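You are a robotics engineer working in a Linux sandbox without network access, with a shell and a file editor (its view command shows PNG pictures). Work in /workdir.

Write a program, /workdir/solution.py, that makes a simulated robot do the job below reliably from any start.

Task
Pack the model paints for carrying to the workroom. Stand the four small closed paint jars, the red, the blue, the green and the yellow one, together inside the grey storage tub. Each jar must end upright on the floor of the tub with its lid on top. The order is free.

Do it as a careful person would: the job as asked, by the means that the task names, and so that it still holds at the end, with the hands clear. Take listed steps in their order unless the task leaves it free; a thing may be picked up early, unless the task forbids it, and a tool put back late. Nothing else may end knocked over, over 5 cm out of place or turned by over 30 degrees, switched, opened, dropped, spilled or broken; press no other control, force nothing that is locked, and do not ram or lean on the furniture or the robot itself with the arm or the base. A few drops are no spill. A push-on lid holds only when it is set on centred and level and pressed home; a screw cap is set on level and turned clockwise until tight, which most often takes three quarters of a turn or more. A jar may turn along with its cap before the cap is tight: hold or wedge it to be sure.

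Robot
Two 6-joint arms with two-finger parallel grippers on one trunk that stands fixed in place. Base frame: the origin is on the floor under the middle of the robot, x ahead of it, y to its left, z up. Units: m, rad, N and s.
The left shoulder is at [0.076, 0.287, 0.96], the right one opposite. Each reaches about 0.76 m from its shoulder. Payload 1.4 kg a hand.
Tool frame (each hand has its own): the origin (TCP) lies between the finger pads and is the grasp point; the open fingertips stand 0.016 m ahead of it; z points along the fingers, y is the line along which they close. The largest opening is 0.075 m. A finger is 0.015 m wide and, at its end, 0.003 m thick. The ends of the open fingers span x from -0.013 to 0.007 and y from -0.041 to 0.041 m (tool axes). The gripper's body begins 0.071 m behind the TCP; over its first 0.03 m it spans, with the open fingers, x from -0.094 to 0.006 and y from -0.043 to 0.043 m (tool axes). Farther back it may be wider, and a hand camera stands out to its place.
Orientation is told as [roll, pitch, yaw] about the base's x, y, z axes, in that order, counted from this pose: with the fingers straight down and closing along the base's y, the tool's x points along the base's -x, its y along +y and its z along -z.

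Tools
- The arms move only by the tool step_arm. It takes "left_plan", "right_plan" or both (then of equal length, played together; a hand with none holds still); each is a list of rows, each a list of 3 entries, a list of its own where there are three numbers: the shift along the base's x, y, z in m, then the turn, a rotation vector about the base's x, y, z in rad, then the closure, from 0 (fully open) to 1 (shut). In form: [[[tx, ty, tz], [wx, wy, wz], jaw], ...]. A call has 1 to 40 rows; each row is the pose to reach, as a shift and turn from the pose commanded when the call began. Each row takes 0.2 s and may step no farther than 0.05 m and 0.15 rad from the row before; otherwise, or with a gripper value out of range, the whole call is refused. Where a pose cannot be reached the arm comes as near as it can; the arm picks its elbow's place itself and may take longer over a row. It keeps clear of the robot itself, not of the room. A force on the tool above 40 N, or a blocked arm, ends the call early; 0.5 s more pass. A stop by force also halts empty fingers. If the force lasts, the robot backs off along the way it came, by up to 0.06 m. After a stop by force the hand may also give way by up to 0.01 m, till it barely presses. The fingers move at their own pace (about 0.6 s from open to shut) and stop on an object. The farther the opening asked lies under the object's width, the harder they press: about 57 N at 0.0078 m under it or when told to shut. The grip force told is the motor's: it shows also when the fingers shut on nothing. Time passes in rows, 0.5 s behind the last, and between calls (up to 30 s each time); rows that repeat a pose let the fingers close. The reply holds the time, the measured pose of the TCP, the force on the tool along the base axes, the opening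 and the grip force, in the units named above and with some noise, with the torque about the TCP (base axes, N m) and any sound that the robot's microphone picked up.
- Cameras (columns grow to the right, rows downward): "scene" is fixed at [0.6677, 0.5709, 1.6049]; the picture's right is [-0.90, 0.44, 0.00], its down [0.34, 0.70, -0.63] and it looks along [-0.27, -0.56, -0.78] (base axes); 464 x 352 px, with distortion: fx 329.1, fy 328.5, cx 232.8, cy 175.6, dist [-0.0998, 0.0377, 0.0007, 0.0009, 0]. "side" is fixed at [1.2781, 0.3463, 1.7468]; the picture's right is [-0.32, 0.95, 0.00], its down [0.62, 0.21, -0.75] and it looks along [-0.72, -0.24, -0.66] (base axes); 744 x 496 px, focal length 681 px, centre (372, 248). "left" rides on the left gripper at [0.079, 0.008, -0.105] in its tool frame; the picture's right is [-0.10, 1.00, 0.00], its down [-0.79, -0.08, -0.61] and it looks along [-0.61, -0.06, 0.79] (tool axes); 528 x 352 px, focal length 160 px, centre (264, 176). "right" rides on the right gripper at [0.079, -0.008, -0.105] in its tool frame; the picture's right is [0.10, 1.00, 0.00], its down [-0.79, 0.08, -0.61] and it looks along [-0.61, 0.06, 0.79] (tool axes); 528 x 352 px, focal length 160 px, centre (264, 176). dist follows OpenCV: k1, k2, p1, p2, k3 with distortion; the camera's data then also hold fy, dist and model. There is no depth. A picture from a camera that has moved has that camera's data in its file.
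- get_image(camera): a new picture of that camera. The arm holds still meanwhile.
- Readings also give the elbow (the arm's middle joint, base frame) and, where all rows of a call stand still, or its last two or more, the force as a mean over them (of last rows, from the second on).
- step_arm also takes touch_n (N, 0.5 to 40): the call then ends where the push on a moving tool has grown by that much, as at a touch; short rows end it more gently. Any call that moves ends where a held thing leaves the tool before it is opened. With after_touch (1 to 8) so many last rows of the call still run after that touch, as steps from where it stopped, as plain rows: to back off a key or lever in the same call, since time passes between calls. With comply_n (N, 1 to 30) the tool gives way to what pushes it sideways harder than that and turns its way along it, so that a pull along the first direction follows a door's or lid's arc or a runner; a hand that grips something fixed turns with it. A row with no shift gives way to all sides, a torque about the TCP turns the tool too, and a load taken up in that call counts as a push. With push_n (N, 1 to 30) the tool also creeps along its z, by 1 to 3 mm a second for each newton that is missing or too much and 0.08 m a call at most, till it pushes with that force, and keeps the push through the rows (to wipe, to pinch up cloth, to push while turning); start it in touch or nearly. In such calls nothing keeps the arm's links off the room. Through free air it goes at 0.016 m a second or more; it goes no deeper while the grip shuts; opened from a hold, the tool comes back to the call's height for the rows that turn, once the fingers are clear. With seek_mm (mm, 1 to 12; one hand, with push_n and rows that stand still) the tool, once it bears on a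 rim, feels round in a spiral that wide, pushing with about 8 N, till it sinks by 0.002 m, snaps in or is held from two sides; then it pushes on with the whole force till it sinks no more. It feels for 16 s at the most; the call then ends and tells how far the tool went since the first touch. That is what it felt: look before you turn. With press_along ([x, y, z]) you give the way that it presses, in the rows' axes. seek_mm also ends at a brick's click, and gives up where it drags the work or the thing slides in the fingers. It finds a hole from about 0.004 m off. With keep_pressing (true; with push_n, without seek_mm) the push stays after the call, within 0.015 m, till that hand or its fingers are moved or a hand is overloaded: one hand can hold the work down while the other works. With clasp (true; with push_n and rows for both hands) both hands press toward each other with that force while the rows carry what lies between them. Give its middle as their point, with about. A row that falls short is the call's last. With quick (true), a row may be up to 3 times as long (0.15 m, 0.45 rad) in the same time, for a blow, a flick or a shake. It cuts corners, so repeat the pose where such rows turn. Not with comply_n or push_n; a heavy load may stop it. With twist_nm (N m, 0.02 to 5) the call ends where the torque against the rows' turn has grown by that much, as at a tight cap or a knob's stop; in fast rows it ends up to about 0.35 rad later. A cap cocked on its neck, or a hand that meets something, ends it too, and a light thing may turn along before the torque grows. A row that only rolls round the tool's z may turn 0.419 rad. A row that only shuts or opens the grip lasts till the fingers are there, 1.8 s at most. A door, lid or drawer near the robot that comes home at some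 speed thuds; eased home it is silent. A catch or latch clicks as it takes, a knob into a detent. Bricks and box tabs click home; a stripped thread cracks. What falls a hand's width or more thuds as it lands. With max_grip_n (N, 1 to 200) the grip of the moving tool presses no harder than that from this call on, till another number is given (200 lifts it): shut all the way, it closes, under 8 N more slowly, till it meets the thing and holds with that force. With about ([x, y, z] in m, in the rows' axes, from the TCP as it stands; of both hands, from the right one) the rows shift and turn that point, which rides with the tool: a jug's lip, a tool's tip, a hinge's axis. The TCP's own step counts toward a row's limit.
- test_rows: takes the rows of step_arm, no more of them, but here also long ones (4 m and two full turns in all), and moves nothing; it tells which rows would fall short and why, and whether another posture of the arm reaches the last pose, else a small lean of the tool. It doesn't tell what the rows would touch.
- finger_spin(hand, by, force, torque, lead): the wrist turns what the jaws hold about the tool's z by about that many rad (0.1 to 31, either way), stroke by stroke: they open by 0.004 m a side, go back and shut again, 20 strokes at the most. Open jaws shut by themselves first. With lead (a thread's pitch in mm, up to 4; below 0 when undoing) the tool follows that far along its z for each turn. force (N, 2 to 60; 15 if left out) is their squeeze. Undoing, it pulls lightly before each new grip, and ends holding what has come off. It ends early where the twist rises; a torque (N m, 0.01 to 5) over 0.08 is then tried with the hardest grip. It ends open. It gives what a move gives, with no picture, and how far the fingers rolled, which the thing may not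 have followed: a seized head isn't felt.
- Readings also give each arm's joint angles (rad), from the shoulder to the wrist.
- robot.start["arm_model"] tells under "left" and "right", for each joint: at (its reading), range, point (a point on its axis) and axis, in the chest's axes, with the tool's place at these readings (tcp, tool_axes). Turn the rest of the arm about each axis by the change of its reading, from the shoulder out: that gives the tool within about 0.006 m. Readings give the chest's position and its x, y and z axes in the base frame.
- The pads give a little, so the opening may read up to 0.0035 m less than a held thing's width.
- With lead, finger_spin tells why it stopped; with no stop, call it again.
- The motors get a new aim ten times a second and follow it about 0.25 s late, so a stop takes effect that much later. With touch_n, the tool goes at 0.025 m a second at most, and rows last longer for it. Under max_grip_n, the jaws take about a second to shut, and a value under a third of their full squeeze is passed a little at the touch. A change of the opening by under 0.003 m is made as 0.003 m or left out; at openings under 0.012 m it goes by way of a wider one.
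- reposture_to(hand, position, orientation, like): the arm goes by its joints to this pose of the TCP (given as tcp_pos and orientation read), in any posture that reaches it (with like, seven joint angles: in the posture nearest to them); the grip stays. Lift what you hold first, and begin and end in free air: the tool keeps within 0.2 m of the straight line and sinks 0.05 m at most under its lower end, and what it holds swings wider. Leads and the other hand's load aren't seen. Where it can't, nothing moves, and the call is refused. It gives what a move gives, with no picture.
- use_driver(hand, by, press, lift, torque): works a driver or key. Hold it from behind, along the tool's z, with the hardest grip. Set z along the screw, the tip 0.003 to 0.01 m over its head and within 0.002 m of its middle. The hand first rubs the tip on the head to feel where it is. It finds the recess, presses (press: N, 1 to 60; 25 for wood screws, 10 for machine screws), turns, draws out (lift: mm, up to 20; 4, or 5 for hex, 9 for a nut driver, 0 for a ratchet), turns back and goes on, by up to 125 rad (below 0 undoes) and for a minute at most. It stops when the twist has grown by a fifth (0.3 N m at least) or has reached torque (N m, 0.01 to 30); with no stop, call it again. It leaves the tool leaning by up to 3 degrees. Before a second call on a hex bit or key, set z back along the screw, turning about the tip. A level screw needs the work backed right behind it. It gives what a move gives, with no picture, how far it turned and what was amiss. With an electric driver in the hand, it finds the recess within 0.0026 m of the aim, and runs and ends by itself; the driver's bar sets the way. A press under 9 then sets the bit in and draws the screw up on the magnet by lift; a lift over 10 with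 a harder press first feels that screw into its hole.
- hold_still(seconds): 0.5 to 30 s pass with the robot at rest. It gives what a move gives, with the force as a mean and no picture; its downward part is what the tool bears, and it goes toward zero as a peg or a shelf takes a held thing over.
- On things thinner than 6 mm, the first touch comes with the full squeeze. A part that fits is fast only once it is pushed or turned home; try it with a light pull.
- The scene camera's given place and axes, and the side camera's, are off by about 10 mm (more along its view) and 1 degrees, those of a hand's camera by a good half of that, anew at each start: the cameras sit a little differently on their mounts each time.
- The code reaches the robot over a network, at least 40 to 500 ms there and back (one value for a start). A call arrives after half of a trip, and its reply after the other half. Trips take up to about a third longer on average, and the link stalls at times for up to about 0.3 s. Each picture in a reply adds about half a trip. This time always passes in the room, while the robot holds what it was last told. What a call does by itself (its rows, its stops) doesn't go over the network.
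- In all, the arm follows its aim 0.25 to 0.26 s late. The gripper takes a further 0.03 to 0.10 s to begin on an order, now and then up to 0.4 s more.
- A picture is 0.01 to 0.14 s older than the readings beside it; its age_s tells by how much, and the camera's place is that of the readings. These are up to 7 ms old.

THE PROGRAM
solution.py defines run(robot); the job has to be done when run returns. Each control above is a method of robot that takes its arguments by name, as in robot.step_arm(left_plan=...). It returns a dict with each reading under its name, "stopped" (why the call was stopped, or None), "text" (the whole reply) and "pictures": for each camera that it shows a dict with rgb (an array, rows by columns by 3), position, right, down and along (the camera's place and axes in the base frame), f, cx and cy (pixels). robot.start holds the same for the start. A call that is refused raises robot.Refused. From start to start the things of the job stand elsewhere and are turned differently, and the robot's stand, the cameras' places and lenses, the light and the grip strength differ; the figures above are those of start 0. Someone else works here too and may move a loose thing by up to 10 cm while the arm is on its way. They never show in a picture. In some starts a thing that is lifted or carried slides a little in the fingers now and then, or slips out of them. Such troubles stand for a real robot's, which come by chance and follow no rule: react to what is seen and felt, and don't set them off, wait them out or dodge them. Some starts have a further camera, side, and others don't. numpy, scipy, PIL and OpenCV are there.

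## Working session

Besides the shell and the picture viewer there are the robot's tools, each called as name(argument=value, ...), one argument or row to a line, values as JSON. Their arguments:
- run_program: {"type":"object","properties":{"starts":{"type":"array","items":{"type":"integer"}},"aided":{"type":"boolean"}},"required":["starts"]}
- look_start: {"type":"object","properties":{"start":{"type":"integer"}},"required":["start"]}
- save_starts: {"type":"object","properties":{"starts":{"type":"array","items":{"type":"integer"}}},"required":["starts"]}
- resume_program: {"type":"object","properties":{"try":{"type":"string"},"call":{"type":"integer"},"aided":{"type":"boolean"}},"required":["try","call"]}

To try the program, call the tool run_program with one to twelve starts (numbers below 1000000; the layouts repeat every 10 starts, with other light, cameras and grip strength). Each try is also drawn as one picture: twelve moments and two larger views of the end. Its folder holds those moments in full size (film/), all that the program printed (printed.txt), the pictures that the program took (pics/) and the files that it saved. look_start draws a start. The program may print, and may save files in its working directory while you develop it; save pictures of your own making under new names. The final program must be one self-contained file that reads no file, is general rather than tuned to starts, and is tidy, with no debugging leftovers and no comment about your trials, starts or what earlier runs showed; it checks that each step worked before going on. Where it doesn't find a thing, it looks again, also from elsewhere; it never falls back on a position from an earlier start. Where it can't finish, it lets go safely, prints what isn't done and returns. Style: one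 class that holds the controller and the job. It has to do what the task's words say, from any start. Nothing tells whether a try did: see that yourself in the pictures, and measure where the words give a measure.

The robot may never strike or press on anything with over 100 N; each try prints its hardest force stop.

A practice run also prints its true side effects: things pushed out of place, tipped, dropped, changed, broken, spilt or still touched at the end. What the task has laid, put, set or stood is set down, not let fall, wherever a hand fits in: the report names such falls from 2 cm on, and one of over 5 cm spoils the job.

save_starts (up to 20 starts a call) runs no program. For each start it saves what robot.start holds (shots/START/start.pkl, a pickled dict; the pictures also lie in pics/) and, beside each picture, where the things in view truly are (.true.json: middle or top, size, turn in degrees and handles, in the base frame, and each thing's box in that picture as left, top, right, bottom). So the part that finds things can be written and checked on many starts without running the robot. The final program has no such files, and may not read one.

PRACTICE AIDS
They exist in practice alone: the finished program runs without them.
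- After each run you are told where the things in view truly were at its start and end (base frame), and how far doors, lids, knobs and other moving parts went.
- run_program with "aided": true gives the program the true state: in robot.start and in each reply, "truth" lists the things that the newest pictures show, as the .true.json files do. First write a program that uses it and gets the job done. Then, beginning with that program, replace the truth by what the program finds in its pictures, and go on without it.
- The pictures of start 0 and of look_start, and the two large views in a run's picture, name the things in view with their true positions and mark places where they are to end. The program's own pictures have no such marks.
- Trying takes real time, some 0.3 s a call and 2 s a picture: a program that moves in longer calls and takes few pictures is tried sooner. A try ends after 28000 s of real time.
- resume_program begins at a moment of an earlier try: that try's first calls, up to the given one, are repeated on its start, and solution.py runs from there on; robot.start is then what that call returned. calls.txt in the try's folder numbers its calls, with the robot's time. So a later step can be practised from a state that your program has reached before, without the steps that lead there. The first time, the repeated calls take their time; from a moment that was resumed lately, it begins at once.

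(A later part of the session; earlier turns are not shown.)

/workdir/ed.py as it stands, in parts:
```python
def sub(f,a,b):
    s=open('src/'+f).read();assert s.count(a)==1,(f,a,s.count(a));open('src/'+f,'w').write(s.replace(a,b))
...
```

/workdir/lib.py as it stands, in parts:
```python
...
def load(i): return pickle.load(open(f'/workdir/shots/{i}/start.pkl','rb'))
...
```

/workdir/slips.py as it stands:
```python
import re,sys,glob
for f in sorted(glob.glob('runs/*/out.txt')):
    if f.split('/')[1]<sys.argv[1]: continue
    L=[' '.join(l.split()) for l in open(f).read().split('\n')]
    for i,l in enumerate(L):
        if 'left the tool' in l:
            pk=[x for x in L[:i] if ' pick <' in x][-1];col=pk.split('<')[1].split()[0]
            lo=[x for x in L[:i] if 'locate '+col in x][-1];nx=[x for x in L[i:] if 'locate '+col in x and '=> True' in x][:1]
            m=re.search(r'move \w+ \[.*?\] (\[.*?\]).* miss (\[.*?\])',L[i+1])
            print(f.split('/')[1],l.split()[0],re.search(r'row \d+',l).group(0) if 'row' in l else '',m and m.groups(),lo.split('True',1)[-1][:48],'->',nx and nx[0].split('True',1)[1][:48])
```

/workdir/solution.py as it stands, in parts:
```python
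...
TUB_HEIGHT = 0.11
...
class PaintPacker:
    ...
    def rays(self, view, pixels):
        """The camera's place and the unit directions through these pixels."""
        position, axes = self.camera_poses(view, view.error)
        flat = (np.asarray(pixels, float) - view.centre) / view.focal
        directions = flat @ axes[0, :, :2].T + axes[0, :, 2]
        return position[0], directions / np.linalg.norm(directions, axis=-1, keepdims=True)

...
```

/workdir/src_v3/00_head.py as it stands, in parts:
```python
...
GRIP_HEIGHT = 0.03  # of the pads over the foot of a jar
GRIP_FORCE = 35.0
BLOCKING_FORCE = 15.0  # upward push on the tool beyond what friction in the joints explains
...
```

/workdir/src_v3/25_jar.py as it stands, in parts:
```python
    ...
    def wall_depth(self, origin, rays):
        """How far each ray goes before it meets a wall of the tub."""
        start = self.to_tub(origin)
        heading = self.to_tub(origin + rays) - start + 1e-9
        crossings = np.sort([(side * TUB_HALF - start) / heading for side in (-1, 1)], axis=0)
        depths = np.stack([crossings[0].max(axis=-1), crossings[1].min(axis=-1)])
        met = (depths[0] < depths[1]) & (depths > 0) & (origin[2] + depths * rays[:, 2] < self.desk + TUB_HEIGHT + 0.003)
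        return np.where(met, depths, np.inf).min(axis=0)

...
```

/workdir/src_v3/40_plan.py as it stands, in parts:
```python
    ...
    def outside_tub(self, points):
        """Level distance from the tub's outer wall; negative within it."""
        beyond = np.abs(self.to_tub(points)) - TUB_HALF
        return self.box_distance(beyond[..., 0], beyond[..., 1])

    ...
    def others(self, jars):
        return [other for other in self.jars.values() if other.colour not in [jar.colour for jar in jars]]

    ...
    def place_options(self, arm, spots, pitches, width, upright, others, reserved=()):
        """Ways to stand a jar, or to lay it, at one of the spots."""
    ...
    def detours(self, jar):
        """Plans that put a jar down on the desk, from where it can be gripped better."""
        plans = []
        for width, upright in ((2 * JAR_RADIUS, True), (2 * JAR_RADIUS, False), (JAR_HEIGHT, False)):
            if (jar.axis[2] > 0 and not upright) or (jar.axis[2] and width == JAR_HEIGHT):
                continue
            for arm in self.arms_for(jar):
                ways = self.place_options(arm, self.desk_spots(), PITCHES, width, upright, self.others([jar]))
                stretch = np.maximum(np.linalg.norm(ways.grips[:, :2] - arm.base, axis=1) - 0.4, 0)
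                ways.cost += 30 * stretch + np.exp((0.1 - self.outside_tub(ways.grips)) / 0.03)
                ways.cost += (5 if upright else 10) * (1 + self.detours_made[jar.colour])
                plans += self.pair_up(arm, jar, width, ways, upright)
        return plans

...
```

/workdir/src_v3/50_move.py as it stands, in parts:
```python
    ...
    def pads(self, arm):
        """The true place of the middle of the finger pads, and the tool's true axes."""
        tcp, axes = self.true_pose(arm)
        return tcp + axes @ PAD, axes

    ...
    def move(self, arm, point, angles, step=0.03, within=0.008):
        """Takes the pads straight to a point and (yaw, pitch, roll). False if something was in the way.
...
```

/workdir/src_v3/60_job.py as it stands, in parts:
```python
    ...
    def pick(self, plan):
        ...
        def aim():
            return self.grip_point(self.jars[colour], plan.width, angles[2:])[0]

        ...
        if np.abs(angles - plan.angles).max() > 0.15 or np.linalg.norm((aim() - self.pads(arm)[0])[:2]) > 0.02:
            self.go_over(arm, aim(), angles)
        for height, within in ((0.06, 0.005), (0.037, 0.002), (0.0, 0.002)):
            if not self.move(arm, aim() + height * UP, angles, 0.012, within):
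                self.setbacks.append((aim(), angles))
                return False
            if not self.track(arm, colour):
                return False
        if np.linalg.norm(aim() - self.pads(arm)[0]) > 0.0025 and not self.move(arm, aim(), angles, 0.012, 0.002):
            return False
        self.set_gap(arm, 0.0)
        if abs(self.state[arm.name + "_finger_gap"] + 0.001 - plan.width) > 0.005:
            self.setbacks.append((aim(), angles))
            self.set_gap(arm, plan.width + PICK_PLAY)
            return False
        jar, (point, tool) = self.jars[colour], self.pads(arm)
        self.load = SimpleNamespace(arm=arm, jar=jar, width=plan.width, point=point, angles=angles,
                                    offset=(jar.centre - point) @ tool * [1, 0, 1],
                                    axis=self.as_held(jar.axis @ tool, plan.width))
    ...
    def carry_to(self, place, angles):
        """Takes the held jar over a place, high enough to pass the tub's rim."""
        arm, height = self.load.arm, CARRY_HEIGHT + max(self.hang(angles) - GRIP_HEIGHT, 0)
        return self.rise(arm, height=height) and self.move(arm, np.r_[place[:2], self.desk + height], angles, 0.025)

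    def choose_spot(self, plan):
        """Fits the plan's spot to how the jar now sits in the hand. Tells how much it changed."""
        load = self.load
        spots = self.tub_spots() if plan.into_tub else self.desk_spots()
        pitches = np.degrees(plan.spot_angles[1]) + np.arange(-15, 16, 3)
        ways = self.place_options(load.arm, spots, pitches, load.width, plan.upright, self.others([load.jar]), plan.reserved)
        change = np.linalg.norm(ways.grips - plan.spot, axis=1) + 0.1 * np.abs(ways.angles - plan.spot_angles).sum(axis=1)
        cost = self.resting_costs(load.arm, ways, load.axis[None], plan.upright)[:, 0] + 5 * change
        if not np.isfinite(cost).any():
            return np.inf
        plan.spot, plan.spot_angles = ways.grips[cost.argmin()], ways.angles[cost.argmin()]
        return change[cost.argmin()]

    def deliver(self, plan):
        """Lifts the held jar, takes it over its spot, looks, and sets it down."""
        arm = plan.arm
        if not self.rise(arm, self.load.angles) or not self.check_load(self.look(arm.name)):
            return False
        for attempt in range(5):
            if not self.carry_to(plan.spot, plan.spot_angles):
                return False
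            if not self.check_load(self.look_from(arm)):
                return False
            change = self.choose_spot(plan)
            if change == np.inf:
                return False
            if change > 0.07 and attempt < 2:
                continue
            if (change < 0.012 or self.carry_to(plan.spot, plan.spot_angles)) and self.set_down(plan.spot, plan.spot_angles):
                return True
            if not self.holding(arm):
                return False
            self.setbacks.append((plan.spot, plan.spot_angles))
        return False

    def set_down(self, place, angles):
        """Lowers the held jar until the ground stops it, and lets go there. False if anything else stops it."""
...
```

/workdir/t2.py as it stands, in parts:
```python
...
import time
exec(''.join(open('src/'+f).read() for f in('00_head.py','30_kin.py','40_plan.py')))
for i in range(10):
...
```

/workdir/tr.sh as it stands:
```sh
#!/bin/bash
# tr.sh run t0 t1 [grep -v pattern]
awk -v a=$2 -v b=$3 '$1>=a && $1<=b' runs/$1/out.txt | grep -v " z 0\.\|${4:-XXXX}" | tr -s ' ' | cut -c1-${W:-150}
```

```bash
cd /workdir && W=190 ./tr.sh 009_start44 85 125; sed -n '/^ *[0-9]*.*10[0-9]\./p' runs/009_start44/calls.txt | head -30; python3 slips.py 005
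```

```text
 86.2 move right [ 0.44 -0.204 0.919] [-1.067 -0.041 -0.103] => True n2 miss [ 1.6 -0. 3.5] F[8.7, 1.1, 1.6] gap 0.056
 86.2 pic 19 right [0.443, -0.227, 0.774]/90 [0.586, -0.182, 0.78]/0 [0.599, 0.297, 0.774]/90 [0.5, 0.183, 0.78]/0
 86.2 anchor right => True [-0.5 0.3 1.8] [ 2. 7. -9.]
 86.2 locate red [right] => True [ 0.444 -0.222 0.762] [[0.52, -0.85, 0.0], True]
 86.2 next_plan [blue yellow] => <blue right [ 0.589 -0.181 0.769] [-92. -10. 0.]->[ 0.553 -0.014 0.778] [-75. -10. 6.] c4.7>
 86.2 approach <blue right [ 0.589 -0.181 0.769] [-92. -10. 0.]->[ 0.553 -0.014 0.778] [-75. -10. 6.] c4.7>
 90.5 move right [ 0.589 -0.181 0.919] [-1.611 -0.175 0. ] => True n1 miss [-1.2 -0.3 5.2] F[-11.5, -0.1, -2.7] gap 0.0609
 90.5 pic 20 right [0.443, -0.227, 0.774]/90 [0.586, -0.182, 0.78]/0 [0.599, 0.297, 0.774]/90 [0.5, 0.183, 0.78]/0
 90.5 anchor right => True [-1.3 0.2 1.9] [ 2. 7. -12.]
 90.5 locate blue [right] => True [ 0.589 -0.18 0.769] [[0.0, 0.0, 1.0], True]
 90.5 /approach => True
 90.5 pick <blue right [ 0.589 -0.181 0.769] [-92. -10. 0.]->[ 0.553 -0.014 0.778] [-75. -10. 6.] c4.7>
 94.1 move right [ 0.589 -0.18 0.834] [-1.608 -0.175 0. ] 0.012 0.005 => True n2 miss [-0.1 0.8 -4. ] F[-14.8, -0.4, 0.1] gap 0.0609
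 94.1 pic 21 right [0.443, -0.227, 0.774]/90 [0.586, -0.182, 0.78]/0 [0.599, 0.297, 0.774]/90 [0.5, 0.183, 0.78]/0
 94.1 fit_jar => [ 0.59 -0.18 0.766] ax[0. 0. 1.] m0.89 s0.66 l0.00
 94.1 fit_jar => [ 0.59 -0.179 0.769] ax[0. 0. 1.] m0.88 s0.65 l0.00
 94.1 track right blue => True [-1.3 0.2 1.9] [ 2. 7. -12.]
 97.8 move right [ 0.59 -0.179 0.811] [-1.608 -0.175 0. ] 0.012 0.002 => True n4 miss [-0.6 0.1 0.7] F[5.1, -0.1, -1.9] gap 0.0609
 97.8 pic 22 right [0.443, -0.227, 0.774]/90 [0.586, -0.182, 0.78]/0 [0.599, 0.297, 0.774]/90 [0.5, 0.183, 0.78]/0
 97.8 fit_jar => [ 0.591 -0.18 0.763] ax[0. 0. 1.] m0.86 s0.47 l0.00
 97.8 fit_jar => [ 0.59 -0.177 0.769] ax[0. 0. 1.] m0.85 s0.44 l0.00
 97.8 track right blue => True [-1.3 0.2 1.9] [ 2. 7. -12.]
 103.8 move right [ 0.59 -0.177 0.774] [-1.608 -0.175 0. ] 0.012 0.002 => True n6 miss [ 2.5 -0.4 4.9] F[13.9, 1.7, -2.3] gap 0.0609
 103.8 pic 23 right [0.443, -0.227, 0.774]/90 [0.586, -0.182, 0.78]/0 [0.599, 0.297, 0.774]/90 [0.5, 0.183, 0.78]/0
 103.8 fit_jar => [ 0.59 -0.177 0.769] ax[0. 0. 1.] m0.00 s0.00 l0.00
 103.8 fit_jar => [ 0.59 -0.177 0.769] ax[0. 0. 1.] m0.00 s0.00 l0.00
 103.8 track right blue => True [-1.3 0.2 1.9] [ 2. 7. -12.]
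 109.6 move right [ 0.59 -0.177 0.774] [-1.608 -0.175 0. ] 0.012 0.002 => False n7 miss [ 3. -0.2 11.3] F[-7.4, -1.0, -0.8] gap 0.0609
 109.6 /pick => False
 112.9 move right [ 0.593 -0.177 0.919] [-1.609 -0.178 0.011] => True n2 miss [-1.1 0.5 -2.4] F[-5.1, 0.7, -2.7] gap 0.0609
 112.9 pic 24 right [0.443, -0.227, 0.774]/90 [0.586, -0.182, 0.78]/0 [0.599, 0.297, 0.774]/90 [0.5, 0.183, 0.78]/0
 112.9 anchor right => True [-1.6 -0.5 2. ] [ 2. 7. -14.]
 112.9 locate blue [right] => True [ 0.59 -0.178 0.769] [[0.0, 0.0, 1.0], True]
 112.9 next_plan [blue yellow] => <blue right [ 0.59 -0.178 0.769] [-92. -10. 5.]->[ 0.553 -0.014 0.778] [-75. -10. 6.] c5.2>
 112.9 approach <blue right [ 0.59 -0.178 0.769] [-92. -10. 5.]->[ 0.553 -0.014 0.778] [-75. -10. 6.] c5.2>
 115.8 move right [ 0.59 -0.178 0.919] [-1.607 -0.175 0.087] => True n1 miss [0.4 1.5 2.6] F[9.0, 0.8, 2.9] gap 0.0609
 115.8 pic 25 right [0.443, -0.227, 0.774]/90 [0.586, -0.182, 0.78]/0 [0.599, 0.297, 0.774]/90 [0.5, 0.183, 0.78]/0
 115.8 anchor right => True [-1.6 -0.7 2. ] [ 1. 7. -15.]
 115.8 locate blue [right] => True [ 0.59 -0.178 0.769] [[0.0, 0.0, 1.0], True]
 115.8 /approach => True
 115.8 pick <blue right [ 0.59 -0.178 0.769] [-92. -10. 5.]->[ 0.553 -0.014 0.778] [-75. -10. 6.] c5.2>
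 119.6 move right [ 0.59 -0.178 0.834] [-1.607 -0.175 0.087] 0.012 0.005 => True n2 miss [ 1.3 -0.9 -1. ] F[-13.3, -1.4, -0.4] gap 0.0609
 119.6 pic 26 right [0.443, -0.227, 0.774]/90 [0.586, -0.182, 0.78]/0 [0.599, 0.297, 0.774]/90 [0.5, 0.183, 0.78]/0
 119.6 fit_jar => [ 0.59 -0.178 0.766] ax[0. 0. 1.] m0.89 s0.65 l0.00
 119.6 fit_jar => [ 0.589 -0.177 0.769] ax[0. 0. 1.] m0.89 s0.64 l0.00
 119.6 track right blue => True [-1.6 -0.7 2. ] [ 1. 7. -15.]
 123.3 move right [ 0.589 -0.177 0.811] [-1.607 -0.175 0.087] 0.012 0.002 => True n4 miss [-0.7 0.3 0.1] F[-5.5, -0.3, -0.5] gap 0.0609
 123.3 pic 27 right [0.443, -0.227, 0.774]/90 [0.586, -0.182, 0.78]/0 [0.599, 0.297, 0.774]/90 [0.5, 0.183, 0.78]/0
 123.3 fit_jar => [ 0.59 -0.177 0.766] ax[0. 0. 1.] m0.85 s0.38 l0.00
 123.3 fit_jar => [ 0.59 -0.175 0.769] ax[0. 0. 1.] m0.85 s0.37 l0.00
 123.3 track right blue => True [-1.6 -0.7 2. ] [ 1. 7. -15.]
65 100.5 s step_arm
66 101.2 s step_arm
67 102.0 s step_arm
68 102.8 s step_arm
69 103.8 s step_arm
70 103.8 s get_image
71 104.8 s step_arm
72 105.5 s step_arm
73 106.3 s step_arm
74 107.1 s step_arm
75 107.8 s step_arm
76 108.6 s step_arm
77 109.6 s step_arm
006_start29 86.4 row 7 ('[-1.122 -0.087 0. ]', '[ -2.6 0.7 -56.2]')  [ 0.508 -0.373 0.776] [0. 0. 1.] -> []
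006_start30 163.6 row 6 ('[-0.724 -0.087 0. ]', '[ -1.7 -0.2 -55.2]')  [ 0.529 -0.23 0.774] [0. 0. 1.] ->  [ 0.531 -0.228 0.774] [0. 0. 1.]
007_start29 189.2 row 5 ('[ 1.062 -0.087 0. ]', '[ -4.2 1.5 -77.9]')  [0.414 0.177 0.781] [[0.0, 0.0, 1.0], True] ->  [0.404 0.181 0.781] [[0.0, 0.0, 1.0], True]
007_start33 152.7 row 5 ('[-0.078 0.524 0. ]', '[ 1.6 0.4 -67.7]')  [0.553 0.173 0.776] [[0.0, 0.0, 1.0], True] ->  [0.513 0.173 0.769] [[-1.0, 0.03, -0.0], False]
008_start40 213.3 row 5 ('[-0.594 0.698 0.087]', '[ -4. -0.4 -94.3]')  [0.455 0.341 0.77 ] [[-0.84, 0.54, -0.0], False ->  [0.438 0.346 0.77 ] [[-0.83, 0.56, 0.0], True]
008_start41 333.7 row 6 ('[ 0.628 0.698 -0.087]', '[ -1.5 -0.2 -72.7]')  [ 0.408 -0.294 0.773] [[-0.82, -0.57, -0.0], Fa ->  [ 0.448 -0.361 0.773] [[-0.78, -0.62, -0.0], Tr
008_start41 353.2 row 5 ('[ 0.718 0.698 -0.087]', '[ -3.6 0.4 -78.8]')  [ 0.454 -0.361 0.773] [[-0.78, -0.63, -0.0], Tr ->  [ 0.446 -0.364 0.773] [[-0.72, -0.69, -0.0], Tr
008_start41 459.0 row 6 ('[-0.058 -0.087 0. ]', '[ -2.1 0.2 -61. ]')  [0.383 0.281 0.78 ] [[0.0, 0.0, 1.0], True] ->  [0.375 0.282 0.78 ] [[0.0, 0.0, 1.0], True]
008_start42 364.7 row 4 ('[-0.011 0.611 0.175]', '[ 2. -0.1 -81.9]')  [0.602 0.04 0.771] [[-1.0, -0.1, 0.0], True] ->  [0.599 0.043 0.771] [[-1.0, -0.03, 0.0], True]
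008_start42 414.2 row 6 ('[-0.178 0.611 0.175]', '[ -3.5 1.7 -70.1]')  [0.601 0.045 0.771] [[-1.0, -0.03, 0.0], True] ->  [0.585 0.052 0.771] [[-0.97, 0.23, 0.0], True]
008_start43 40.1 row 9 ('[-0.451 -0.087 0. ]', '[-0.6 1.2 -9.9]')  [ 0.479 -0.381 0.777] [[0.0, 0.0, 1.0], True] ->  [ 0.493 -0.437 0.77 ] [[0.27, -0.96, 0.0], Fals
008_start44 262.6 row 7 ('[-1.557 -0.436 0. ]', '[ -1.3 -0. -43. ]')  [ 0.477 -0.221 0.765] [[0.05, -1.0, -0.0], True ->  [ 0.477 -0.209 0.765] [[0.01, -1.0, -0.0], True
008_start44 378.0 row 7 ('[0.571 0.698 0.087]', '[ -7.6 -0.1 -66.4]')  [0.584 0.325 0.765] [[-0.83, -0.56, -0.0], True ->  [0.563 0.322 0.765] [[-0.82, -0.57, -0.0], True
008_start46 105.9 row 6 ('[1.052 0. 0. ]', '[ -4.5 -0.3 -71.2]')  [ 0.434 -0.266 0.781] [[0.0, 0.0, 1.0], True] ->  [ 0.396 -0.294 0.774] [[-0.76, -0.65, 0.0], Fal
009_start43 171.5 row 9 ('[-0.515 0.698 -0.087]', '[-1.6 -0.3 -8.2]')  [ 0.468 -0.369 0.769] [[-0.84, 0.54, 0.0], True ->  [ 0.44 -0.381 0.769] [[-0.79, 0.62, 0.0], False
009_start43 172.5 row 1 ('[-0.517 0.681 -0.097]', '[-0.4 0.5 -8.3]')  [ 0.468 -0.369 0.769] [[-0.84, 0.54, 0.0], True ->  [ 0.44 -0.381 0.769] [[-0.79, 0.62, 0.0], False
009_start43 203.9 row 5 ('[-0.641 0.698 -0.087]', '[ -4. 1. -87.1]')  [ 0.44 -0.379 0.769] [[-0.77, 0.64, 0.0], True] ->  [ 0.425 -0.379 0.769] [[-0.79, 0.61, 0.0], Fals
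009_start44 241.6 row 7 ('[-1.648 -0.349 0.175]', '[ -2.7 0.5 -56.9]')  [0.608 0.306 0.762] [[-0.06, -1.0, -0.0], True] ->  [0.622 0.307 0.762] [[-0.23, -0.97, 0.0], False
009_start44 283.6 row 6 ('[-1.797 -0.436 0.175]', '[ -2.7 3.5 -65.7]')  [0.621 0.32 0.762] [[-0.04, -1.0, -0.0], True] ->  [0.671 0.293 0.762] [[-0.32, -0.95, 0.0], False
009_start48 44.3 row 7 ('[-0.213 0.175 0. ]', '[ -2.1 -1. -43.8]')  [ 0.547 -0.361 0.776] [[0.0, 0.0, 1.0], True] ->  [ 0.514 -0.328 0.769] [[-0.65, 0.76, 0.0], True
009_start49 400.4 row 9 ('[ 0.976 -0.087 0. ]', '[ -2.6 1.6 -15. ]')  [0.419 0.176 0.779] [[0.0, 0.0, 1.0], True] -> []
009_start50 245.9 row 5 ('[-1.108 -0.436 0. ]', '[ -3.4 0.6 -96.8]')  [ 0.466 -0.254 0.767] [[0.44, -0.9, -0.0], True ->  [ 0.458 -0.25 0.767] [[0.52, -0.86, -0.0], Fals
009_start52 265.9 row 6 ('[ 1.784 -0.436 0. ]', '[ -3.5 -0. -77.5]')  [0.511 0.238 0.769] [[-0.51, 0.86, 0.0], True] ->  [0.509 0.228 0.769] [[-0.26, 0.97, -0.0], False
009_start57 36.6 row 6 ('[0.123 0. 0. ]', '[ -1.7 -0.5 -70.7]')  [0.492 0.353 0.775] [[0.0, 0.0, 1.0], True] ->  [0.453 0.337 0.768] [[-0.91, -0.42, 0.0], True]
009_start57 321.8 row 7 ('[0.371 0.611 0. ]', '[ -4.5 -0.8 -55.1]')  [0.492 0.347 0.768] [[-0.94, -0.33, 0.0], True] ->  [0.467 0.35 0.768] [[-0.93, -0.38, -0.0], False
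```

```bash
cd /workdir && cat > /tmp/p.py <<'E'
import sys;sys.path.insert(0,'/workdir')
from ed import *
sub('00_head.py','GRIP_FORCE = 35.0','GRIP_FORCE = 15.0')
sub('60_job.py','''        if np.linalg.norm(aim() - self.pads(arm)[0]) > 0.0025 and not self.move(arm, aim(), angles, 0.012, 0.002):
            return False
''','''        miss = np.linalg.norm((aim() - self.pads(arm)[0]) * [1, 1, 0.5 if plan.jar.axis[2] else 1])
        if miss > 0.003 and not self.move(arm, aim(), angles, 0.012, 0.003):
            return False
''')
sub('40_plan.py','''                ways.cost += 30 * stretch + np.exp((0.1 - self.outside_tub(ways.grips)) / 0.03)
''','''                toward_edge = np.maximum(self.tub[0] - 0.05 - ways.grips[:, 0], 0)
                ways.cost += 30 * stretch + 40 * toward_edge + np.exp((0.1 - self.outside_tub(ways.grips)) / 0.03)
''')
E
python3 /tmp/p.py; python3 - <<'E'
import json,glob
for s in range(10):
    f=glob.glob('/workdir/shots/%d/pics/*scene.true.json'%s)+glob.glob('/workdir/shots/%d/*scene.true.json'%s)
    t=json.load(open(f[0]))
    t=t if isinstance(t,list) else t.get('things',t)
    print(s,[(x['name'],x.get('centre',x.get('top'))) for x in t if 'tub' in x['name'] or 'desk' in x['name']],[round(x['centre'][0],2) for x in t if 'pot' in x['name'] and 'centre' in x])
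E
awk 'length>120{print FILENAME": "FNR": "length}' src/*.py
```

```text
0 [('tub', [0.497, 0.007, 0.76]), ('storage tub', [0.497, 0.007, 0.811])] [0.4, 0.53, 0.46, 0.47]
1 [('tub', [0.426, -0.022, 0.76]), ('storage tub', [0.426, -0.022, 0.811])] [0.52, 0.42, 0.55, 0.38]
2 [('tub', [0.549, 0.032, 0.76]), ('storage tub', [0.549, 0.032, 0.811])] [0.45, 0.62, 0.52, 0.56]
3 [('tub', [0.514, -0.084, 0.76]), ('storage tub', [0.514, -0.084, 0.811])] [0.48, 0.46, 0.56, 0.37]
4 [('tub', [0.58, 0.0, 0.76]), ('storage tub', [0.58, 0.0, 0.811])] [0.44, 0.59, 0.59, 0.5]
5 [('tub', [0.472, -0.003, 0.76]), ('storage tub', [0.472, -0.003, 0.811])] [0.45, 0.59, 0.52, 0.54]
6 [('tub', [0.421, 0.018, 0.76]), ('storage tub', [0.421, 0.018, 0.811])] [0.44, 0.51, 0.55, 0.45]
7 [('tub', [0.429, 0.026, 0.76]), ('storage tub', [0.429, 0.026, 0.811]), ('desk lamp', [0.655, -0.45, 1.041])] [0.56, 0.51, 0.56, 0.5]
8 [('tub', [0.478, -0.034, 0.76]), ('storage tub', [0.478, -0.034, 0.811])] [0.41, 0.55, 0.43, 0.47]
9 [('tub', [0.508, -0.034, 0.76]), ('storage tub', [0.508, -0.034, 0.811])] [0.51, 0.54, 0.57, 0.42]
src/25_jar.py: 28: 121
src/60_job.py: 150: 125
src/60_job.py: 151: 122
src/60_job.py: 173: 125
```

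```bash
cd /workdir && cat > /tmp/p.py <<'E'
import sys;sys.path.insert(0,'/workdir')
from ed import *
sub('40_plan.py','''                toward_edge = np.maximum(self.tub[0] - 0.05 - ways.grips[:, 0], 0)
''','''                toward_edge = np.maximum(middle[0] - 0.05 - ways.grips[:, 0], 0)
''')
sub('40_plan.py','''better."""
        plans = []
''','''better."""
        plans, middle = [], np.mean(list(self.homes.values()), axis=0)
''')
sub('25_jar.py','''        met = (depths[0] < depths[1]) & (depths > 0) & (origin[2] + depths * rays[:, 2] < self.desk + TUB_HEIGHT + 0.003)
''','''        under_rim = origin[2] + depths * rays[:, 2] < self.desk + TUB_HEIGHT + 0.003
        met = (depths[0] < depths[1]) & (depths > 0) & under_rim
''')
sub('60_job.py','''        ways = self.place_options(load.arm, spots, pitches, load.width, plan.upright, self.others([load.jar]), plan.reserved)
        change = np.linalg.norm(ways.grips - plan.spot, axis=1) + 0.1 * np.abs(ways.angles - plan.spot_angles).sum(axis=1)
''','''        others = self.others([load.jar])
        ways = self.place_options(load.arm, spots, pitches, load.width, plan.upright, others, plan.reserved)
        change = np.linalg.norm(ways.grips - plan.spot, axis=1)
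        change += 0.1 * np.abs(ways.angles - plan.spot_angles).sum(axis=1)
''')
sub('60_job.py','''            if (change < 0.012 or self.carry_to(plan.spot, plan.spot_angles)) and self.set_down(plan.spot, plan.spot_angles):
''','''            over_spot = change < 0.012 or self.carry_to(plan.spot, plan.spot_angles)
            if over_spot and self.set_down(plan.spot, plan.spot_angles):
''')
E
python3 /tmp/p.py; for f in src/25_jar.py src/40_plan.py; do echo >> $f; done; cat src/*.py trace.py > solution.py; python3 -m py_compile solution.py; cat src/*.py | grep -n -B2 -- "# ------"; python3 -m pyflakes solution.py 2>&1 | head -3
```

```text
69-        self.load = None  # the jar that is held, and how
70-
71:    # ------------------------------------------------------------------ pictures
--
187-        return quality
188-
189:    # ------------------------------------------------------------------ seeing the tub
--
312-        return fits or expected < 30
313-
314:    # ------------------------------------------------------------------ seeing the jars
--
503-        self.jars[colour] = SimpleNamespace(colour=colour, centre=centre, axis=self.at_rest(axis), checked=checked)
504-
505:    # ------------------------------------------------------------------ kinematics
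--
592-        return result, ~np.isin(np.arange(len(points)), short)
593-
594:    # ------------------------------------------------------------------ planning
--
828-
829-
830:    # ------------------------------------------------------------------ moving
--
932-        self.move(arm, point, angles, within=0.025)
933-
934:    # ------------------------------------------------------------------ the job
python3.13: No module named pyflakes
```

run_program(
  starts=[60,61,62,63,64,65,66,67],
)

```text
start 60: the program ran to its end; ended at 212 s after 135 calls; force stops 0; side effects: none; picture: runs/010_start60/film.png
truly, at the start (base frame, m): paint pot middle [0.403, -0.238, 0.78], turned -171.0 degrees; tub top [0.497, 0.007, 0.76], turned -11.0 degrees; paint pot middle [0.527, -0.233, 0.78], turned 68.0 degrees; paint pot middle [0.455, 0.176, 0.78], turned -91.0 degrees; paint pot middle [0.465, 0.38, 0.78], turned 46.0 degrees; storage tub middle [0.497, 0.007, 0.811], turned -11.0 degrees
truly, at the end (base frame, m): paint pot middle [0.551, -0.014, 0.784], turned 180.0 degrees; tub top [0.497, 0.007, 0.76], turned -11.0 degrees; paint pot middle [0.469, -0.05, 0.784], turned -175.0 degrees; paint pot middle [0.398, 0.02, 0.784], turned 179.0 degrees; paint pot middle [0.494, 0.075, 0.784], turned -62.0 degrees; storage tub middle [0.497, 0.007, 0.811], turned -11.0 degrees
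truly, parts that move: calculator zero key slides from 0 (shut) to 2 (open) mm: -0 at the start, -0 to -0 on the way, -0 at the end; calculator point key slides from 0 (shut) to 2 (open) mm: -0 at the start, -0 to -0 on the way, -0 at the end; calculator one key slides from 0 (shut) to 2 (open) mm: -0 at the start, -0 to -0 on the way, -0 at the end; calculator equals key slides from 0 (shut) to 2 (open) mm: -0 at the start, -0 to -0 on the way, -0 at the end; calculator plus key slides from 0 (shut) to 2 (open) mm: -0 at the start, -0 to -0 on the way, -0 at the end; calculator three key slides from 0 (shut) to 2 (open) mm: -0 at the start, -0 to -0 on the way, -0 at the end; calculator two key slides from 0 (shut) to 2 (open) mm: -0 at the start, -0 to -0 on the way, -0 at the end; calculator minus key slides from 0 (shut) to 2 (open) mm: -0 at the start, -0 to -0 on the way, -0 at the end
Done: all four jars stand upright in the tub.
t=210 236MB

start 61: the program ran to its end; ended at 184 s after 131 calls; force stops 0; side effects: none; picture: runs/010_start61/film.png
truly, at the start (base frame, m): paint pot middle [0.521, -0.285, 0.78], turned 73.0 degrees; tub top [0.426, -0.022, 0.76], turned -10.0 degrees; paint pot middle [0.419, -0.286, 0.78], turned 122.0 degrees; paint pot middle [0.55, 0.305, 0.78], turned 57.0 degrees; paint pot middle [0.379, 0.28, 0.78], turned -86.0 degrees; storage tub middle [0.426, -0.022, 0.811], turned -10.0 degrees
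truly, at the end (base frame, m): paint pot middle [0.32, -0.026, 0.784], turned 120.0 degrees; tub top [0.426, -0.022, 0.76], turned -10.0 degrees; paint pot middle [0.484, -0.096, 0.784], turned -155.0 degrees; paint pot middle [0.449, -0.013, 0.784], turned 38.0 degrees; paint pot middle [0.371, 0.053, 0.784], turned 180.0 degrees; storage tub middle [0.426, -0.022, 0.811], turned -10.0 degrees; desk lamp middle [0.655, -0.4, 1.041], turned 90.0 degrees; usb stick middle [0.64, -0.21, 0.76], turned 160.0 degrees; desk lamp switch middle [0.692, -0.37, 0.783], turned to -0.0 degrees (shut 0.0, open 40.0); model lorry middle [0.67, 0.25, 0.776], turned 110.0 degrees
truly, parts that move: desk lamp switch turns from 0 (shut) to 40 (open) degrees: -0 at the start, -0 to -0 on the way, -0 at the end; calculator zero key slides from 0 (shut) to 2 (open) mm: -0 at the start, -0 to -0 on the way, -0 at the end; calculator point key slides from 0 (shut) to 2 (open) mm: -0 at the start, -0 to -0 on the way, -0 at the end; calculator one key slides from 0 (shut) to 2 (open) mm: -0 at the start, -0 to -0 on the way, -0 at the end; calculator equals key slides from 0 (shut) to 2 (open) mm: -0 at the start, -0 to -0 on the way, -0 at the end; calculator two key slides from 0 (shut) to 2 (open) mm: -0 at the start, -0 to -0 on the way, -0 at the end; calculator four key slides from 0 (shut) to 2 (open) mm: -0 at the start, -0 to -0 on the way, -0 at the end; calculator plus key slides from 0 (shut) to 2 (open) mm: -0 at the start, -0 to -0 on the way, -0 at the end
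Done: all four jars stand upright in the tub.
t=183 254MB !!short@176 !!short@177

start 62: the program ran to its end; ended at 230 s after 165 calls; force stops 0; side effects: none; picture: runs/010_start62/film.png
truly, at the start (base frame, m): paint pot middle [0.453, -0.402, 0.78], turned -66.0 degrees; tub top [0.549, 0.032, 0.76], turned 172.0 degrees; paint pot middle [0.623, -0.353, 0.78], turned -145.0 degrees; paint pot middle [0.521, 0.275, 0.78], turned -7.0 degrees; paint pot middle [0.558, 0.397, 0.78], turned 91.0 degrees; storage tub middle [0.549, 0.032, 0.811], turned 172.0 degrees
truly, at the end (base frame, m): paint pot middle [0.507, -0.026, 0.784], turned 40.0 degrees; tub top [0.549, 0.032, 0.76], turned 172.0 degrees; paint pot middle [0.588, 0.018, 0.784], turned -135.0 degrees; paint pot middle [0.448, 0.045, 0.784], turned -7.0 degrees; paint pot middle [0.524, 0.098, 0.784], turned 96.0 degrees; storage tub middle [0.549, 0.032, 0.811], turned 172.0 degrees
truly, parts that move: calculator zero key slides from 0 (shut) to 2 (open) mm: -0 at the start, -0 to -0 on the way, -0 at the end; calculator point key slides from 0 (shut) to 2 (open) mm: -0 at the start, -0 to -0 on the way, -0 at the end; calculator one key slides from 0 (shut) to 2 (open) mm: -0 at the start, -0 to -0 on the way, -0 at the end; calculator equals key slides from 0 (shut) to 2 (open) mm: -0 at the start, -0 to -0 on the way, -0 at the end; calculator two key slides from 0 (shut) to 2 (open) mm: -0 at the start, -0 to -0 on the way, -0 at the end; calculator plus key slides from 0 (shut) to 2 (open) mm: -0 at the start, -0 to -0 on the way, -0 at the end; calculator three key slides from 0 (shut) to 2 (open) mm: -0 at the start, -0 to -0 on the way, -0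 at the end; calculator four key slides from 0 (shut) to 2 (open) mm: -0 at the start, -0 to -0 on the way, -0 at the end
Done: all four jars stand upright in the tub.
t=229 238MB track@80 pick@80

start 63: the program ran to its end; ended at 369 s after 204 calls; force stops 0; side effects: none; picture: runs/010_start63/film.png
truly, at the start (base frame, m): paint pot middle [0.483, -0.383, 0.78], turned -32.0 degrees; tub top [0.514, -0.084, 0.76], turned -95.0 degrees; paint pot middle [0.461, -0.283, 0.78], turned -177.0 degrees; paint pot middle [0.558, 0.17, 0.78], turned 75.0 degrees; paint pot middle [0.369, 0.315, 0.78], turned -86.0 degrees; storage tub middle [0.514, -0.084, 0.811], turned -95.0 degrees
truly, at the end (base frame, m): paint pot middle [0.508, -0.188, 0.784], turned 93.0 degrees; tub top [0.514, -0.084, 0.76], turned -95.0 degrees; paint pot middle [0.457, -0.038, 0.784], turned -108.0 degrees; paint pot middle [0.509, -0.107, 0.784], turned 4.0 degrees; paint pot middle [0.498, 0.021, 0.784], turned 179.0 degrees; storage tub middle [0.514, -0.084, 0.811], turned -95.0 degrees
truly, parts that move: desk lamp switch turns from 0 (shut) to 40 (open) degrees: -0 at the start, -0 to -0 on the way, -0 at the end; calculator plus key slides from 0 (shut) to 2 (open) mm: -0 at the start, -0 to -0 on the way, -0 at the end; calculator equals key slides from 0 (shut) to 2 (open) mm: -0 at the start, -0 to -0 on the way, -0 at the end; calculator minus key slides from 0 (shut) to 2 (open) mm: -0 at the start, -0 to -0 on the way, -0 at the end; desk lamp arm turns from -15 (shut) to 35 (open) degrees: 0.1 at the start, 0.1 to 0.1 on the way, 0.1 at the end; calculator point key slides from 0 (shut) to 2 (open) mm: -0 at the start, -0 to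 -0 on the way, -0 at the end; calculator zero key slides from 0 (shut) to 2 (open) mm: -0 at the start, -0 to -0 on the way, -0 at the end; calculator three key slides from 0 (shut) to 2 (open) mm: -0 at the start, -0 to -0 on the way, -0 at the end
Done: all four jars stand upright in the tub.
t=367 260MB !!slip@47 !!slip@89 !!slip@184

start 64: the program ran to its end; ended at 212 s after 156 calls; force stops 0; side effects: none; picture: runs/010_start64/film.png
truly, at the start (base frame, m): paint pot middle [0.436, -0.206, 0.78], turned -173.0 degrees; tub top [0.58, 0.0, 0.76], turned 90.0 degrees; paint pot middle [0.586, -0.182, 0.78], turned -179.0 degrees; paint pot middle [0.592, 0.363, 0.78], turned 118.0 degrees; paint pot middle [0.5, 0.183, 0.78], turned 170.0 degrees; storage tub middle [0.58, 0.0, 0.811], turned 90.0 degrees
truly, at the end (base frame, m): paint pot middle [0.572, 0.099, 0.784], turned -152.0 degrees; tub top [0.579, 0.0, 0.76], turned 90.0 degrees; paint pot middle [0.547, 0.008, 0.784], turned -159.0 degrees; paint pot middle [0.623, -0.007, 0.784], turned 67.0 degrees; paint pot middle [0.574, -0.084, 0.784], turned -166.0 degrees
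truly, parts that move: calculator zero key slides from 0 (shut) to 2 (open) mm: -0 at the start, -0 to -0 on the way, -0 at the end; calculator point key slides from 0 (shut) to 2 (open) mm: -0 at the start, -0 to -0 on the way, -0 at the end; calculator equals key slides from 0 (shut) to 2 (open) mm: -0 at the start, -0 to -0 on the way, -0 at the end; calculator plus key slides from 0 (shut) to 2 (open) mm: -0 at the start, -0 to -0 on the way, -0 at the end; calculator minus key slides from 0 (shut) to 2 (open) mm: -0 at the start, -0 to -0 on the way, -0 at the end; calculator two key slides from 0 (shut) to 2 (open) mm: -0 at the start, -0 to -0 on the way, -0 at the end; calculator times key slides from 0 (shut) to 2 (open) mm: -0 at the start, -0 to -0 on the way, -0 at the end; desk lamp switch turns from 0 (shut) to 40 (open) degrees: -0 at the start, -0 to -0 on the way, -0 at the end
Done: all four jars stand upright in the tub.
t=210 236MB

start 65: the program ran to its end; ended at 215 s after 143 calls; force stops 0; side effects: none; picture: runs/010_start65/film.png
truly, at the start (base frame, m): paint pot middle [0.449, -0.231, 0.78], turned 85.0 degrees; tub top [0.472, -0.003, 0.76], turned -5.0 degrees; paint pot middle [0.595, -0.254, 0.78], turned -141.0 degrees; paint pot middle [0.515, 0.362, 0.78], turned -157.0 degrees; paint pot middle [0.537, 0.217, 0.78], turned 92.0 degrees; storage tub middle [0.472, -0.003, 0.811], turned -5.0 degrees
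truly, at the end (base frame, m): paint pot middle [0.404, -0.043, 0.784], turned 157.0 degrees; tub top [0.472, -0.003, 0.76], turned -5.0 degrees; paint pot middle [0.513, -0.022, 0.784], turned -144.0 degrees; paint pot middle [0.446, 0.064, 0.784], turned 53.0 degrees; paint pot middle [0.516, 0.057, 0.784], turned -57.0 degrees; storage tub middle [0.472, -0.003, 0.811], turned -5.0 degrees
truly, parts that move: desk lamp switch turns from 0 (shut) to 40 (open) degrees: -0 at the start, -0 to -0 on the way, -0 at the end; desk lamp arm turns from -15 (shut) to 35 (open) degrees: 0.1 at the start, 0.1 to 0.1 on the way, 0.1 at the end; calculator plus key slides from 0 (shut) to 2 (open) mm: -0 at the start, -0 to -0 on the way, -0 at the end; calculator equals key slides from 0 (shut) to 2 (open) mm: -0 at the start, -0 to -0 on the way, -0 at the end; calculator point key slides from 0 (shut) to 2 (open) mm: -0 at the start, -0 to -0 on the way, -0 at the end; calculator minus key slides from 0 (shut) to 2 (open) mm: -0 at the start, -0 to -0 on the way, -0 at the end; calculator zero key slides from 0 (shut) to 2 (open) mm: -0 at the start, -0 to -0 on the way, -0 at the end; calculator three key slides from 0 (shut) to 2 (open) mm: -0 at the start, -0 to -0 on the way, -0 at the end
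Done: all four jars stand upright in the tub.
t=214 240MB

start 66: the program ran to its end; ended at 373 s after 246 calls; force stops 0; side effects: none; picture: runs/010_start66/film.png
truly, at the start (base frame, m): paint pot middle [0.439, -0.262, 0.78], turned 38.0 degrees; tub top [0.421, 0.018, 0.76], turned -175.0 degrees; paint pot middle [0.508, -0.289, 0.78], turned 146.0 degrees; paint pot middle [0.551, 0.203, 0.78], turned -64.0 degrees; paint pot middle [0.449, 0.173, 0.78], turned -88.0 degrees; storage tub middle [0.421, 0.018, 0.811], turned -175.0 degrees
truly, at the end (base frame, m): paint pot middle [0.512, -0.007, 0.784], turned 127.0 degrees; tub top [0.421, 0.018, 0.76], turned -175.0 degrees; paint pot middle [0.358, -0.022, 0.784], turned -160.0 degrees; paint pot middle [0.465, 0.083, 0.784], turned 170.0 degrees; paint pot middle [0.426, 0.042, 0.784], turned 154.0 degrees; desk lamp middle [0.655, -0.45, 1.041], turned 90.0 degrees; usb stick middle [0.64, -0.26, 0.76], turned 160.0 degrees; storage tub middle [0.421, 0.018, 0.811], turned -175.0 degrees; desk lamp arm middle [0.646, -0.134, 1.292], turned to 0.1 degrees (shut -15.0, open 35.0); desk lamp switch middle [0.692, -0.42, 0.783], turned to -0.0 degrees (shut 0.0, open 40.0)
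truly, parts that move: desk lamp switch turns from 0 (shut) to 40 (open) degrees: -0 at the start, -0 to -0 on the way, -0 at the end; desk lamp arm turns from -15 (shut) to 35 (open) degrees: 0.1 at the start, 0.1 to 0.1 on the way, 0.1 at the end; calculator plus key slides from 0 (shut) to 2 (open) mm: -0 at the start, -0 to -0 on the way, -0 at the end; calculator minus key slides from 0 (shut) to 2 (open) mm: -0 at the start, -0 to -0 on the way, -0 at the end; calculator equals key slides from 0 (shut) to 2 (open) mm: -0 at the start, -0 to -0 on the way, -0 at the end; calculator point key slides from 0 (shut) to 2 (open) mm: -0 at the start, -0 to -0 on the way, -0 at the end; calculator zero key slides from 0 (shut) to 2 (open) mm: -0 at the start, -0 to -0 on the way, -0 at the end; calculator three key slides from 0 (shut) to 2 (open) mm: -0 at the start, -0 to -0 on the way, -0 at the end
Done: all four jars stand upright in the tub.
t=372 275MB !!slip@73 approach@139 !!slip@164

start 67: the program ran to its end; ended at 204 s after 146 calls; force stops 0; side effects: none; picture: runs/010_start67/film.png
truly, at the start (base frame, m): paint pot middle [0.559, -0.297, 0.78], turned 78.0 degrees; tub top [0.429, 0.026, 0.76], turned -89.0 degrees; paint pot middle [0.513, -0.195, 0.78], turned -142.0 degrees; paint pot middle [0.562, 0.227, 0.78], turned -147.0 degrees; paint pot middle [0.499, 0.351, 0.78], turned 172.0 degrees; storage tub middle [0.429, 0.026, 0.811], turned -89.0 degrees; desk lamp middle [0.655, -0.45, 1.041], turned 90.0 degrees
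truly, at the end (base frame, m): paint pot middle [0.366, -0.045, 0.784], turned 178.0 degrees; tub top [0.429, 0.026, 0.76], turned -89.0 degrees; paint pot middle [0.448, -0.076, 0.784], turned -8.0 degrees; paint pot middle [0.395, 0.114, 0.784], turned 57.0 degrees; paint pot middle [0.446, 0.027, 0.784], turned 70.0 degrees; storage tub middle [0.429, 0.026, 0.811], turned -89.0 degrees; desk lamp middle [0.655, -0.45, 1.041], turned 90.0 degrees; usb stick middle [0.64, -0.26, 0.76], turned 160.0 degrees; desk lamp switch middle [0.692, -0.42, 0.783], turned to -0.0 degrees (shut 0.0, open 40.0); model lorry middle [0.67, 0.2, 0.776], turned 110.0 degrees; desk lamp arm middle [0.646, -0.134, 1.292], turned to 0.1 degrees (shut -15.0, open 35.0)
truly, parts that move: desk lamp switch turns from 0 (shut) to 40 (open) degrees: -0 at the start, -0 to -0 on the way, -0 at the end; desk lamp arm turns from -15 (shut) to 35 (open) degrees: 0.1 at the start, 0.1 to 0.1 on the way, 0.1 at the end; calculator zero key slides from 0 (shut) to 2 (open) mm: -0 at the start, -0 to -0 on the way, -0 at the end; calculator point key slides from 0 (shut) to 2 (open) mm: -0 at the start, -0 to -0 on the way, -0 at the end; calculator one key slides from 0 (shut) to 2 (open) mm: -0 at the start, -0 to -0 on the way, -0 at the end; calculator equals key slides from 0 (shut) to 2 (open) mm: -0 at the start, -0 to -0 on the way, -0 at the end; calculator two key slides from 0 (shut) to 2 (open) mm: -0 at the start, -0 to -0 on the way, -0 at the end; calculator four key slides from 0 (shut) to 2 (open) mm: -0 at the start, -0 to -0 on the way, -0 at the end
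Done: all four jars stand upright in the tub.
t=203 241MB
```

```bash
cd /workdir && python3 slips.py 010; grep -h "check_load" runs/010_*/out.txt | awk '{$1="";print}' | sort | uniq -c | sort -k1 -n | awk '{print}' | cut -c1-90 | head -70; W=200 ./tr.sh 010_start61 168 183
```

```text
010_start63 47.7 row 5 ('[-0.46 -0.087 0. ]', '[ -2.3 1.8 -75.5]')  [ 0.48 -0.384 0.777] [[0.0, 0.0, 1.0], True] ->  [ 0.437 -0.363 0.77 ] [[-0.88, 0.47, 0.0], Fals
010_start63 89.5 row 8 ('[-0.425 0.698 0. ]', '[ -5.7 0.2 -36.9]')  [ 0.437 -0.362 0.77 ] [[-0.88, 0.48, 0.0], True ->  [ 0.41 -0.359 0.77 ] [[-0.93, 0.36, 0.0], False
010_start63 184.3 row 6 ('[-1.177 -0.175 0. ]', '[ -1.6 -0.2 -57.9]')  [ 0.46 -0.282 0.777] [[0.0, 0.0, 1.0], True] ->  [ 0.455 -0.281 0.777] [[0.0, 0.0, 1.0], False]
010_start66 73.7 row 7 ('[0.079 0.087 0. ]', '[ -3.2 -0. -52.4]')  [ 0.441 -0.27 0.782] [[0.0, 0.0, 1.0], True] ->  [ 0.421 -0.308 0.775] [[-0.42, -0.91, 0.0], Fal
010_start66 164.3 row 9 ('[ 1.366 -0.175 0. ]', '[-3.2 -1.3 -6. ]')  [0.553 0.198 0.782] [[0.0, 0.0, 1.0], True] ->  [0.623 0.133 0.775] [[1.0, 0.01, 0.0], False]
      1  check_load left => True [ 0. -0. 10.] [-0.519 -0. -0.855]
      1  check_load left => True [ 1. -0. -0.] [ 0. -1. -0.]
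      1  check_load left => True [ 1. -0. 10.] [ 0.772 -0. -0.635]
      1  check_load left => True [ 1. -0. 5.] [ 0.045 -0. -0.999]
      1  check_load left => True [ 1. -0. 8.] [ 0.037 0. -0.999]
      1  check_load left => True [ 2. -0. 1.] [-0.204 0. -0.979]
      1  check_load left => True [ 2. -0. 10.] [ 0.741 -0. -0.672]
      1  check_load left => True [ 2. -0. 5.] [-0.589 -0. -0.808]
      1  check_load left => True [ 2. -0. 6.] [-0.176 -0. -0.984]
      1  check_load left => True [ 3. -0. -1.] [ 0.111 -0. -0.994]
      1  check_load left => True [ 3. -0. 2.] [-0.708 -0. -0.707]
      1  check_load left => True [ 3. -0. 4.] [-0.583 -0. -0.812]
      1  check_load left => True [ 3. -0. 5.] [-0.526 0. -0.851]
      1  check_load left => True [ 4. -0. -2.] [ 0.097 -0. -0.995]
      1  check_load left => True [ 6. -0. 9.] [-0.705 -0. -0.709]
      1  check_load left => True [ 9. -0. 5.] [-0.901 0. 0.434]
      1  check_load left => True [-0. -0. 2.] [ 0.224 -0. -0.975]
      1  check_load left => True [-0. -0. 6.] [-0.017 0. -1. ]
      1  check_load left => True [-1. -0. 1.] [ 0.03 -0. -1. ]
      1  check_load left => True [-1. -0. 1.] [ 0.054 -0. -0.999]
      1  check_load left => True [-1. -0. 12.] [ 0.044 0. -0.999]
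      1  check_load left => True [-1. -0. 3.] [ 0.235 0. -0.972]
      1  check_load left => True [-1. -0. 5.] [ 0.124 -0. -0.992]
      1  check_load left => True [-1. -0. 5.] [ 0.145 -0. -0.989]
      1  check_load left => True [-1. -0. 6.] [ 0.107 -0. -0.994]
      1  check_load left => True [-2. -0. 10.] [-0.001 0. -1. ]
      1  check_load left => True [-2. -0. 11.] [ 0.048 -0. -0.999]
      1  check_load left => True [-2. -0. 8.] [ 0.097 -0. -0.995]
      1  check_load left => True [-2. -0. 8.] [ 0.105 0. -0.994]
      1  check_load left => True [-2. -0. 9.] [ 0.106 0. -0.994]
      1  check_load left => True [-2. 0. 1.] [ 0.104 -0. -0.995]
      1  check_load left => True [-3. -0. 8.] [ 0.236 0. -0.972]
      1  check_load left => True [-3. 0. 2.] [ 0.139 -0. -0.99 ]
      1  check_load left => True [-5. -0. 9.] [ 0.212 -0. -0.977]
      1  check_load left => True [1. 0. 1.] [ 0. -1. 0.]
      1  check_load left => True [10. -0. 4.] [-0.914 0. 0.406]
      1  check_load right => True [ 1. -0. -1.] [ 0.129 0. -0.992]
      1  check_load right => True [ 2. -0. 8.] [ 0.759 0. -0.651]
      1  check_load right => True [ 2. 0. -1.] [ 0.128 0. -0.992]
      1  check_load right => True [ 4. -0. 5.] [-0.922 -0. -0.388]
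      1  check_load right => True [ 9. 0. -6.] [ 0.186 0. -0.983]
      1  check_load right => True [-0. 0. 2.] [ 0.014 0. -1. ]
      1  check_load right => True [-0. 0. 5.] [ 0.14 0. -0.99]
      1  check_load right => True [-1. -0. 4.] [-0.011 -0. -1. ]
      1  check_load right => True [-1. 0. 1.] [ 0.195 0. -0.981]
      1  check_load right => True [-1. 0. 2.] [ 0.082 0. -0.997]
      1  check_load right => True [-1. 0. 3.] [ 0.206 0. -0.978]
      1  check_load right => True [-1. 0. 4.] [ 0.21 0. -0.978]
      1  check_load right => True [-1. 0. 4.] [-0.26 -0. -0.966]
      1  check_load right => True [-1. 0. 8.] [-0.583 -0. -0.813]
      1  check_load right => True [-1. 0. 9.] [-0.675 -0. -0.738]
      1  check_load right => True [-2. 0. 2.] [-0.264 0. -0.965]
      1  check_load right => True [-2. 0. 3.] [ 0.017 -0. -1. ]
      1  check_load right => True [-2. 0. 3.] [ 0.165 0. -0.986]
      1  check_load right => True [-3. 0. 2.] [ 0.093 -0. -0.996]
      1  check_load right => True [-3. 0. 7.] [ 0.021 0. -1. ]
      1  check_load right => True [0. 0. 1.] [ 0.091 0. -0.996]
      1  check_load right => True [1. 0. 2.] [ 0.086 0. -0.996]
      1  check_load right => True [1. 0. 4.] [ 0.101 0. -0.995]
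      1  check_load right => True [1. 0. 9.] [ 0.744 0. -0.668]
      1  check_load right => True [10. -0. -8.] [ 0.197 0. -0.98 ]
      1  check_load right => True [2. 0. 2.] [-0.529 -0. -0.849]
      1  check_load right => True [2. 0. 5.] [-0.663 -0. -0.749]
      1  check_load right => True [3. 0. 5.] [ 0.13 0. -0.992]
      1  check_load right => True [3. 0. 6.] [ 0.128 0. -0.992]
      1  check_load right => True [3. 0. 7.] [-0.919 0. -0.395]
      1  check_load right => True [5. 0. 4.] [-0.411 -0. -0.912]
      1  check_load right => True [5. 0. 4.] [-0.415 -0. -0.91 ]
 173.8 set_gap right 0.054 => True
 176.7 !! None ['right hand out of reach, approached as far as the arm can: row 1 (row 1: joint 4 at its end (1 is at the shoulder); short by 0.007 m and 0.035 rad)']
 177.7 !! None ['right hand out of reach, approached as far as the arm can: row 1 (row 1: joint 4 at its end (1 is at the shoulder); short by 0.006 m and 0.017 rad)']
 178.5 move right [ 0.49 -0.102 0.929] [1.475 0. 0. ] => True n4 miss [-2.2 -1.4 1.1] F[1.1, -1.0, -1.7] gap 0.0544
 178.5 /set_down => True
 178.5 /deliver => True
 178.5 pic 33 right
 178.5 anchor right => True [-1.1 1.2 0.3] [ 7. -13. -4.]
 178.5 locate blue [right] => True [ 0.491 -0.1 0.782] [[0.0, 0.0, 1.0], True]
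 178.5 look_around 
 182.3 move right [ 0.35 -0.34 0.949] [-0. 0.35 0. ] => True n1 miss [-6. 0.9 4.6] F[4.9, 0.2, 3.3] gap 0.0544
```

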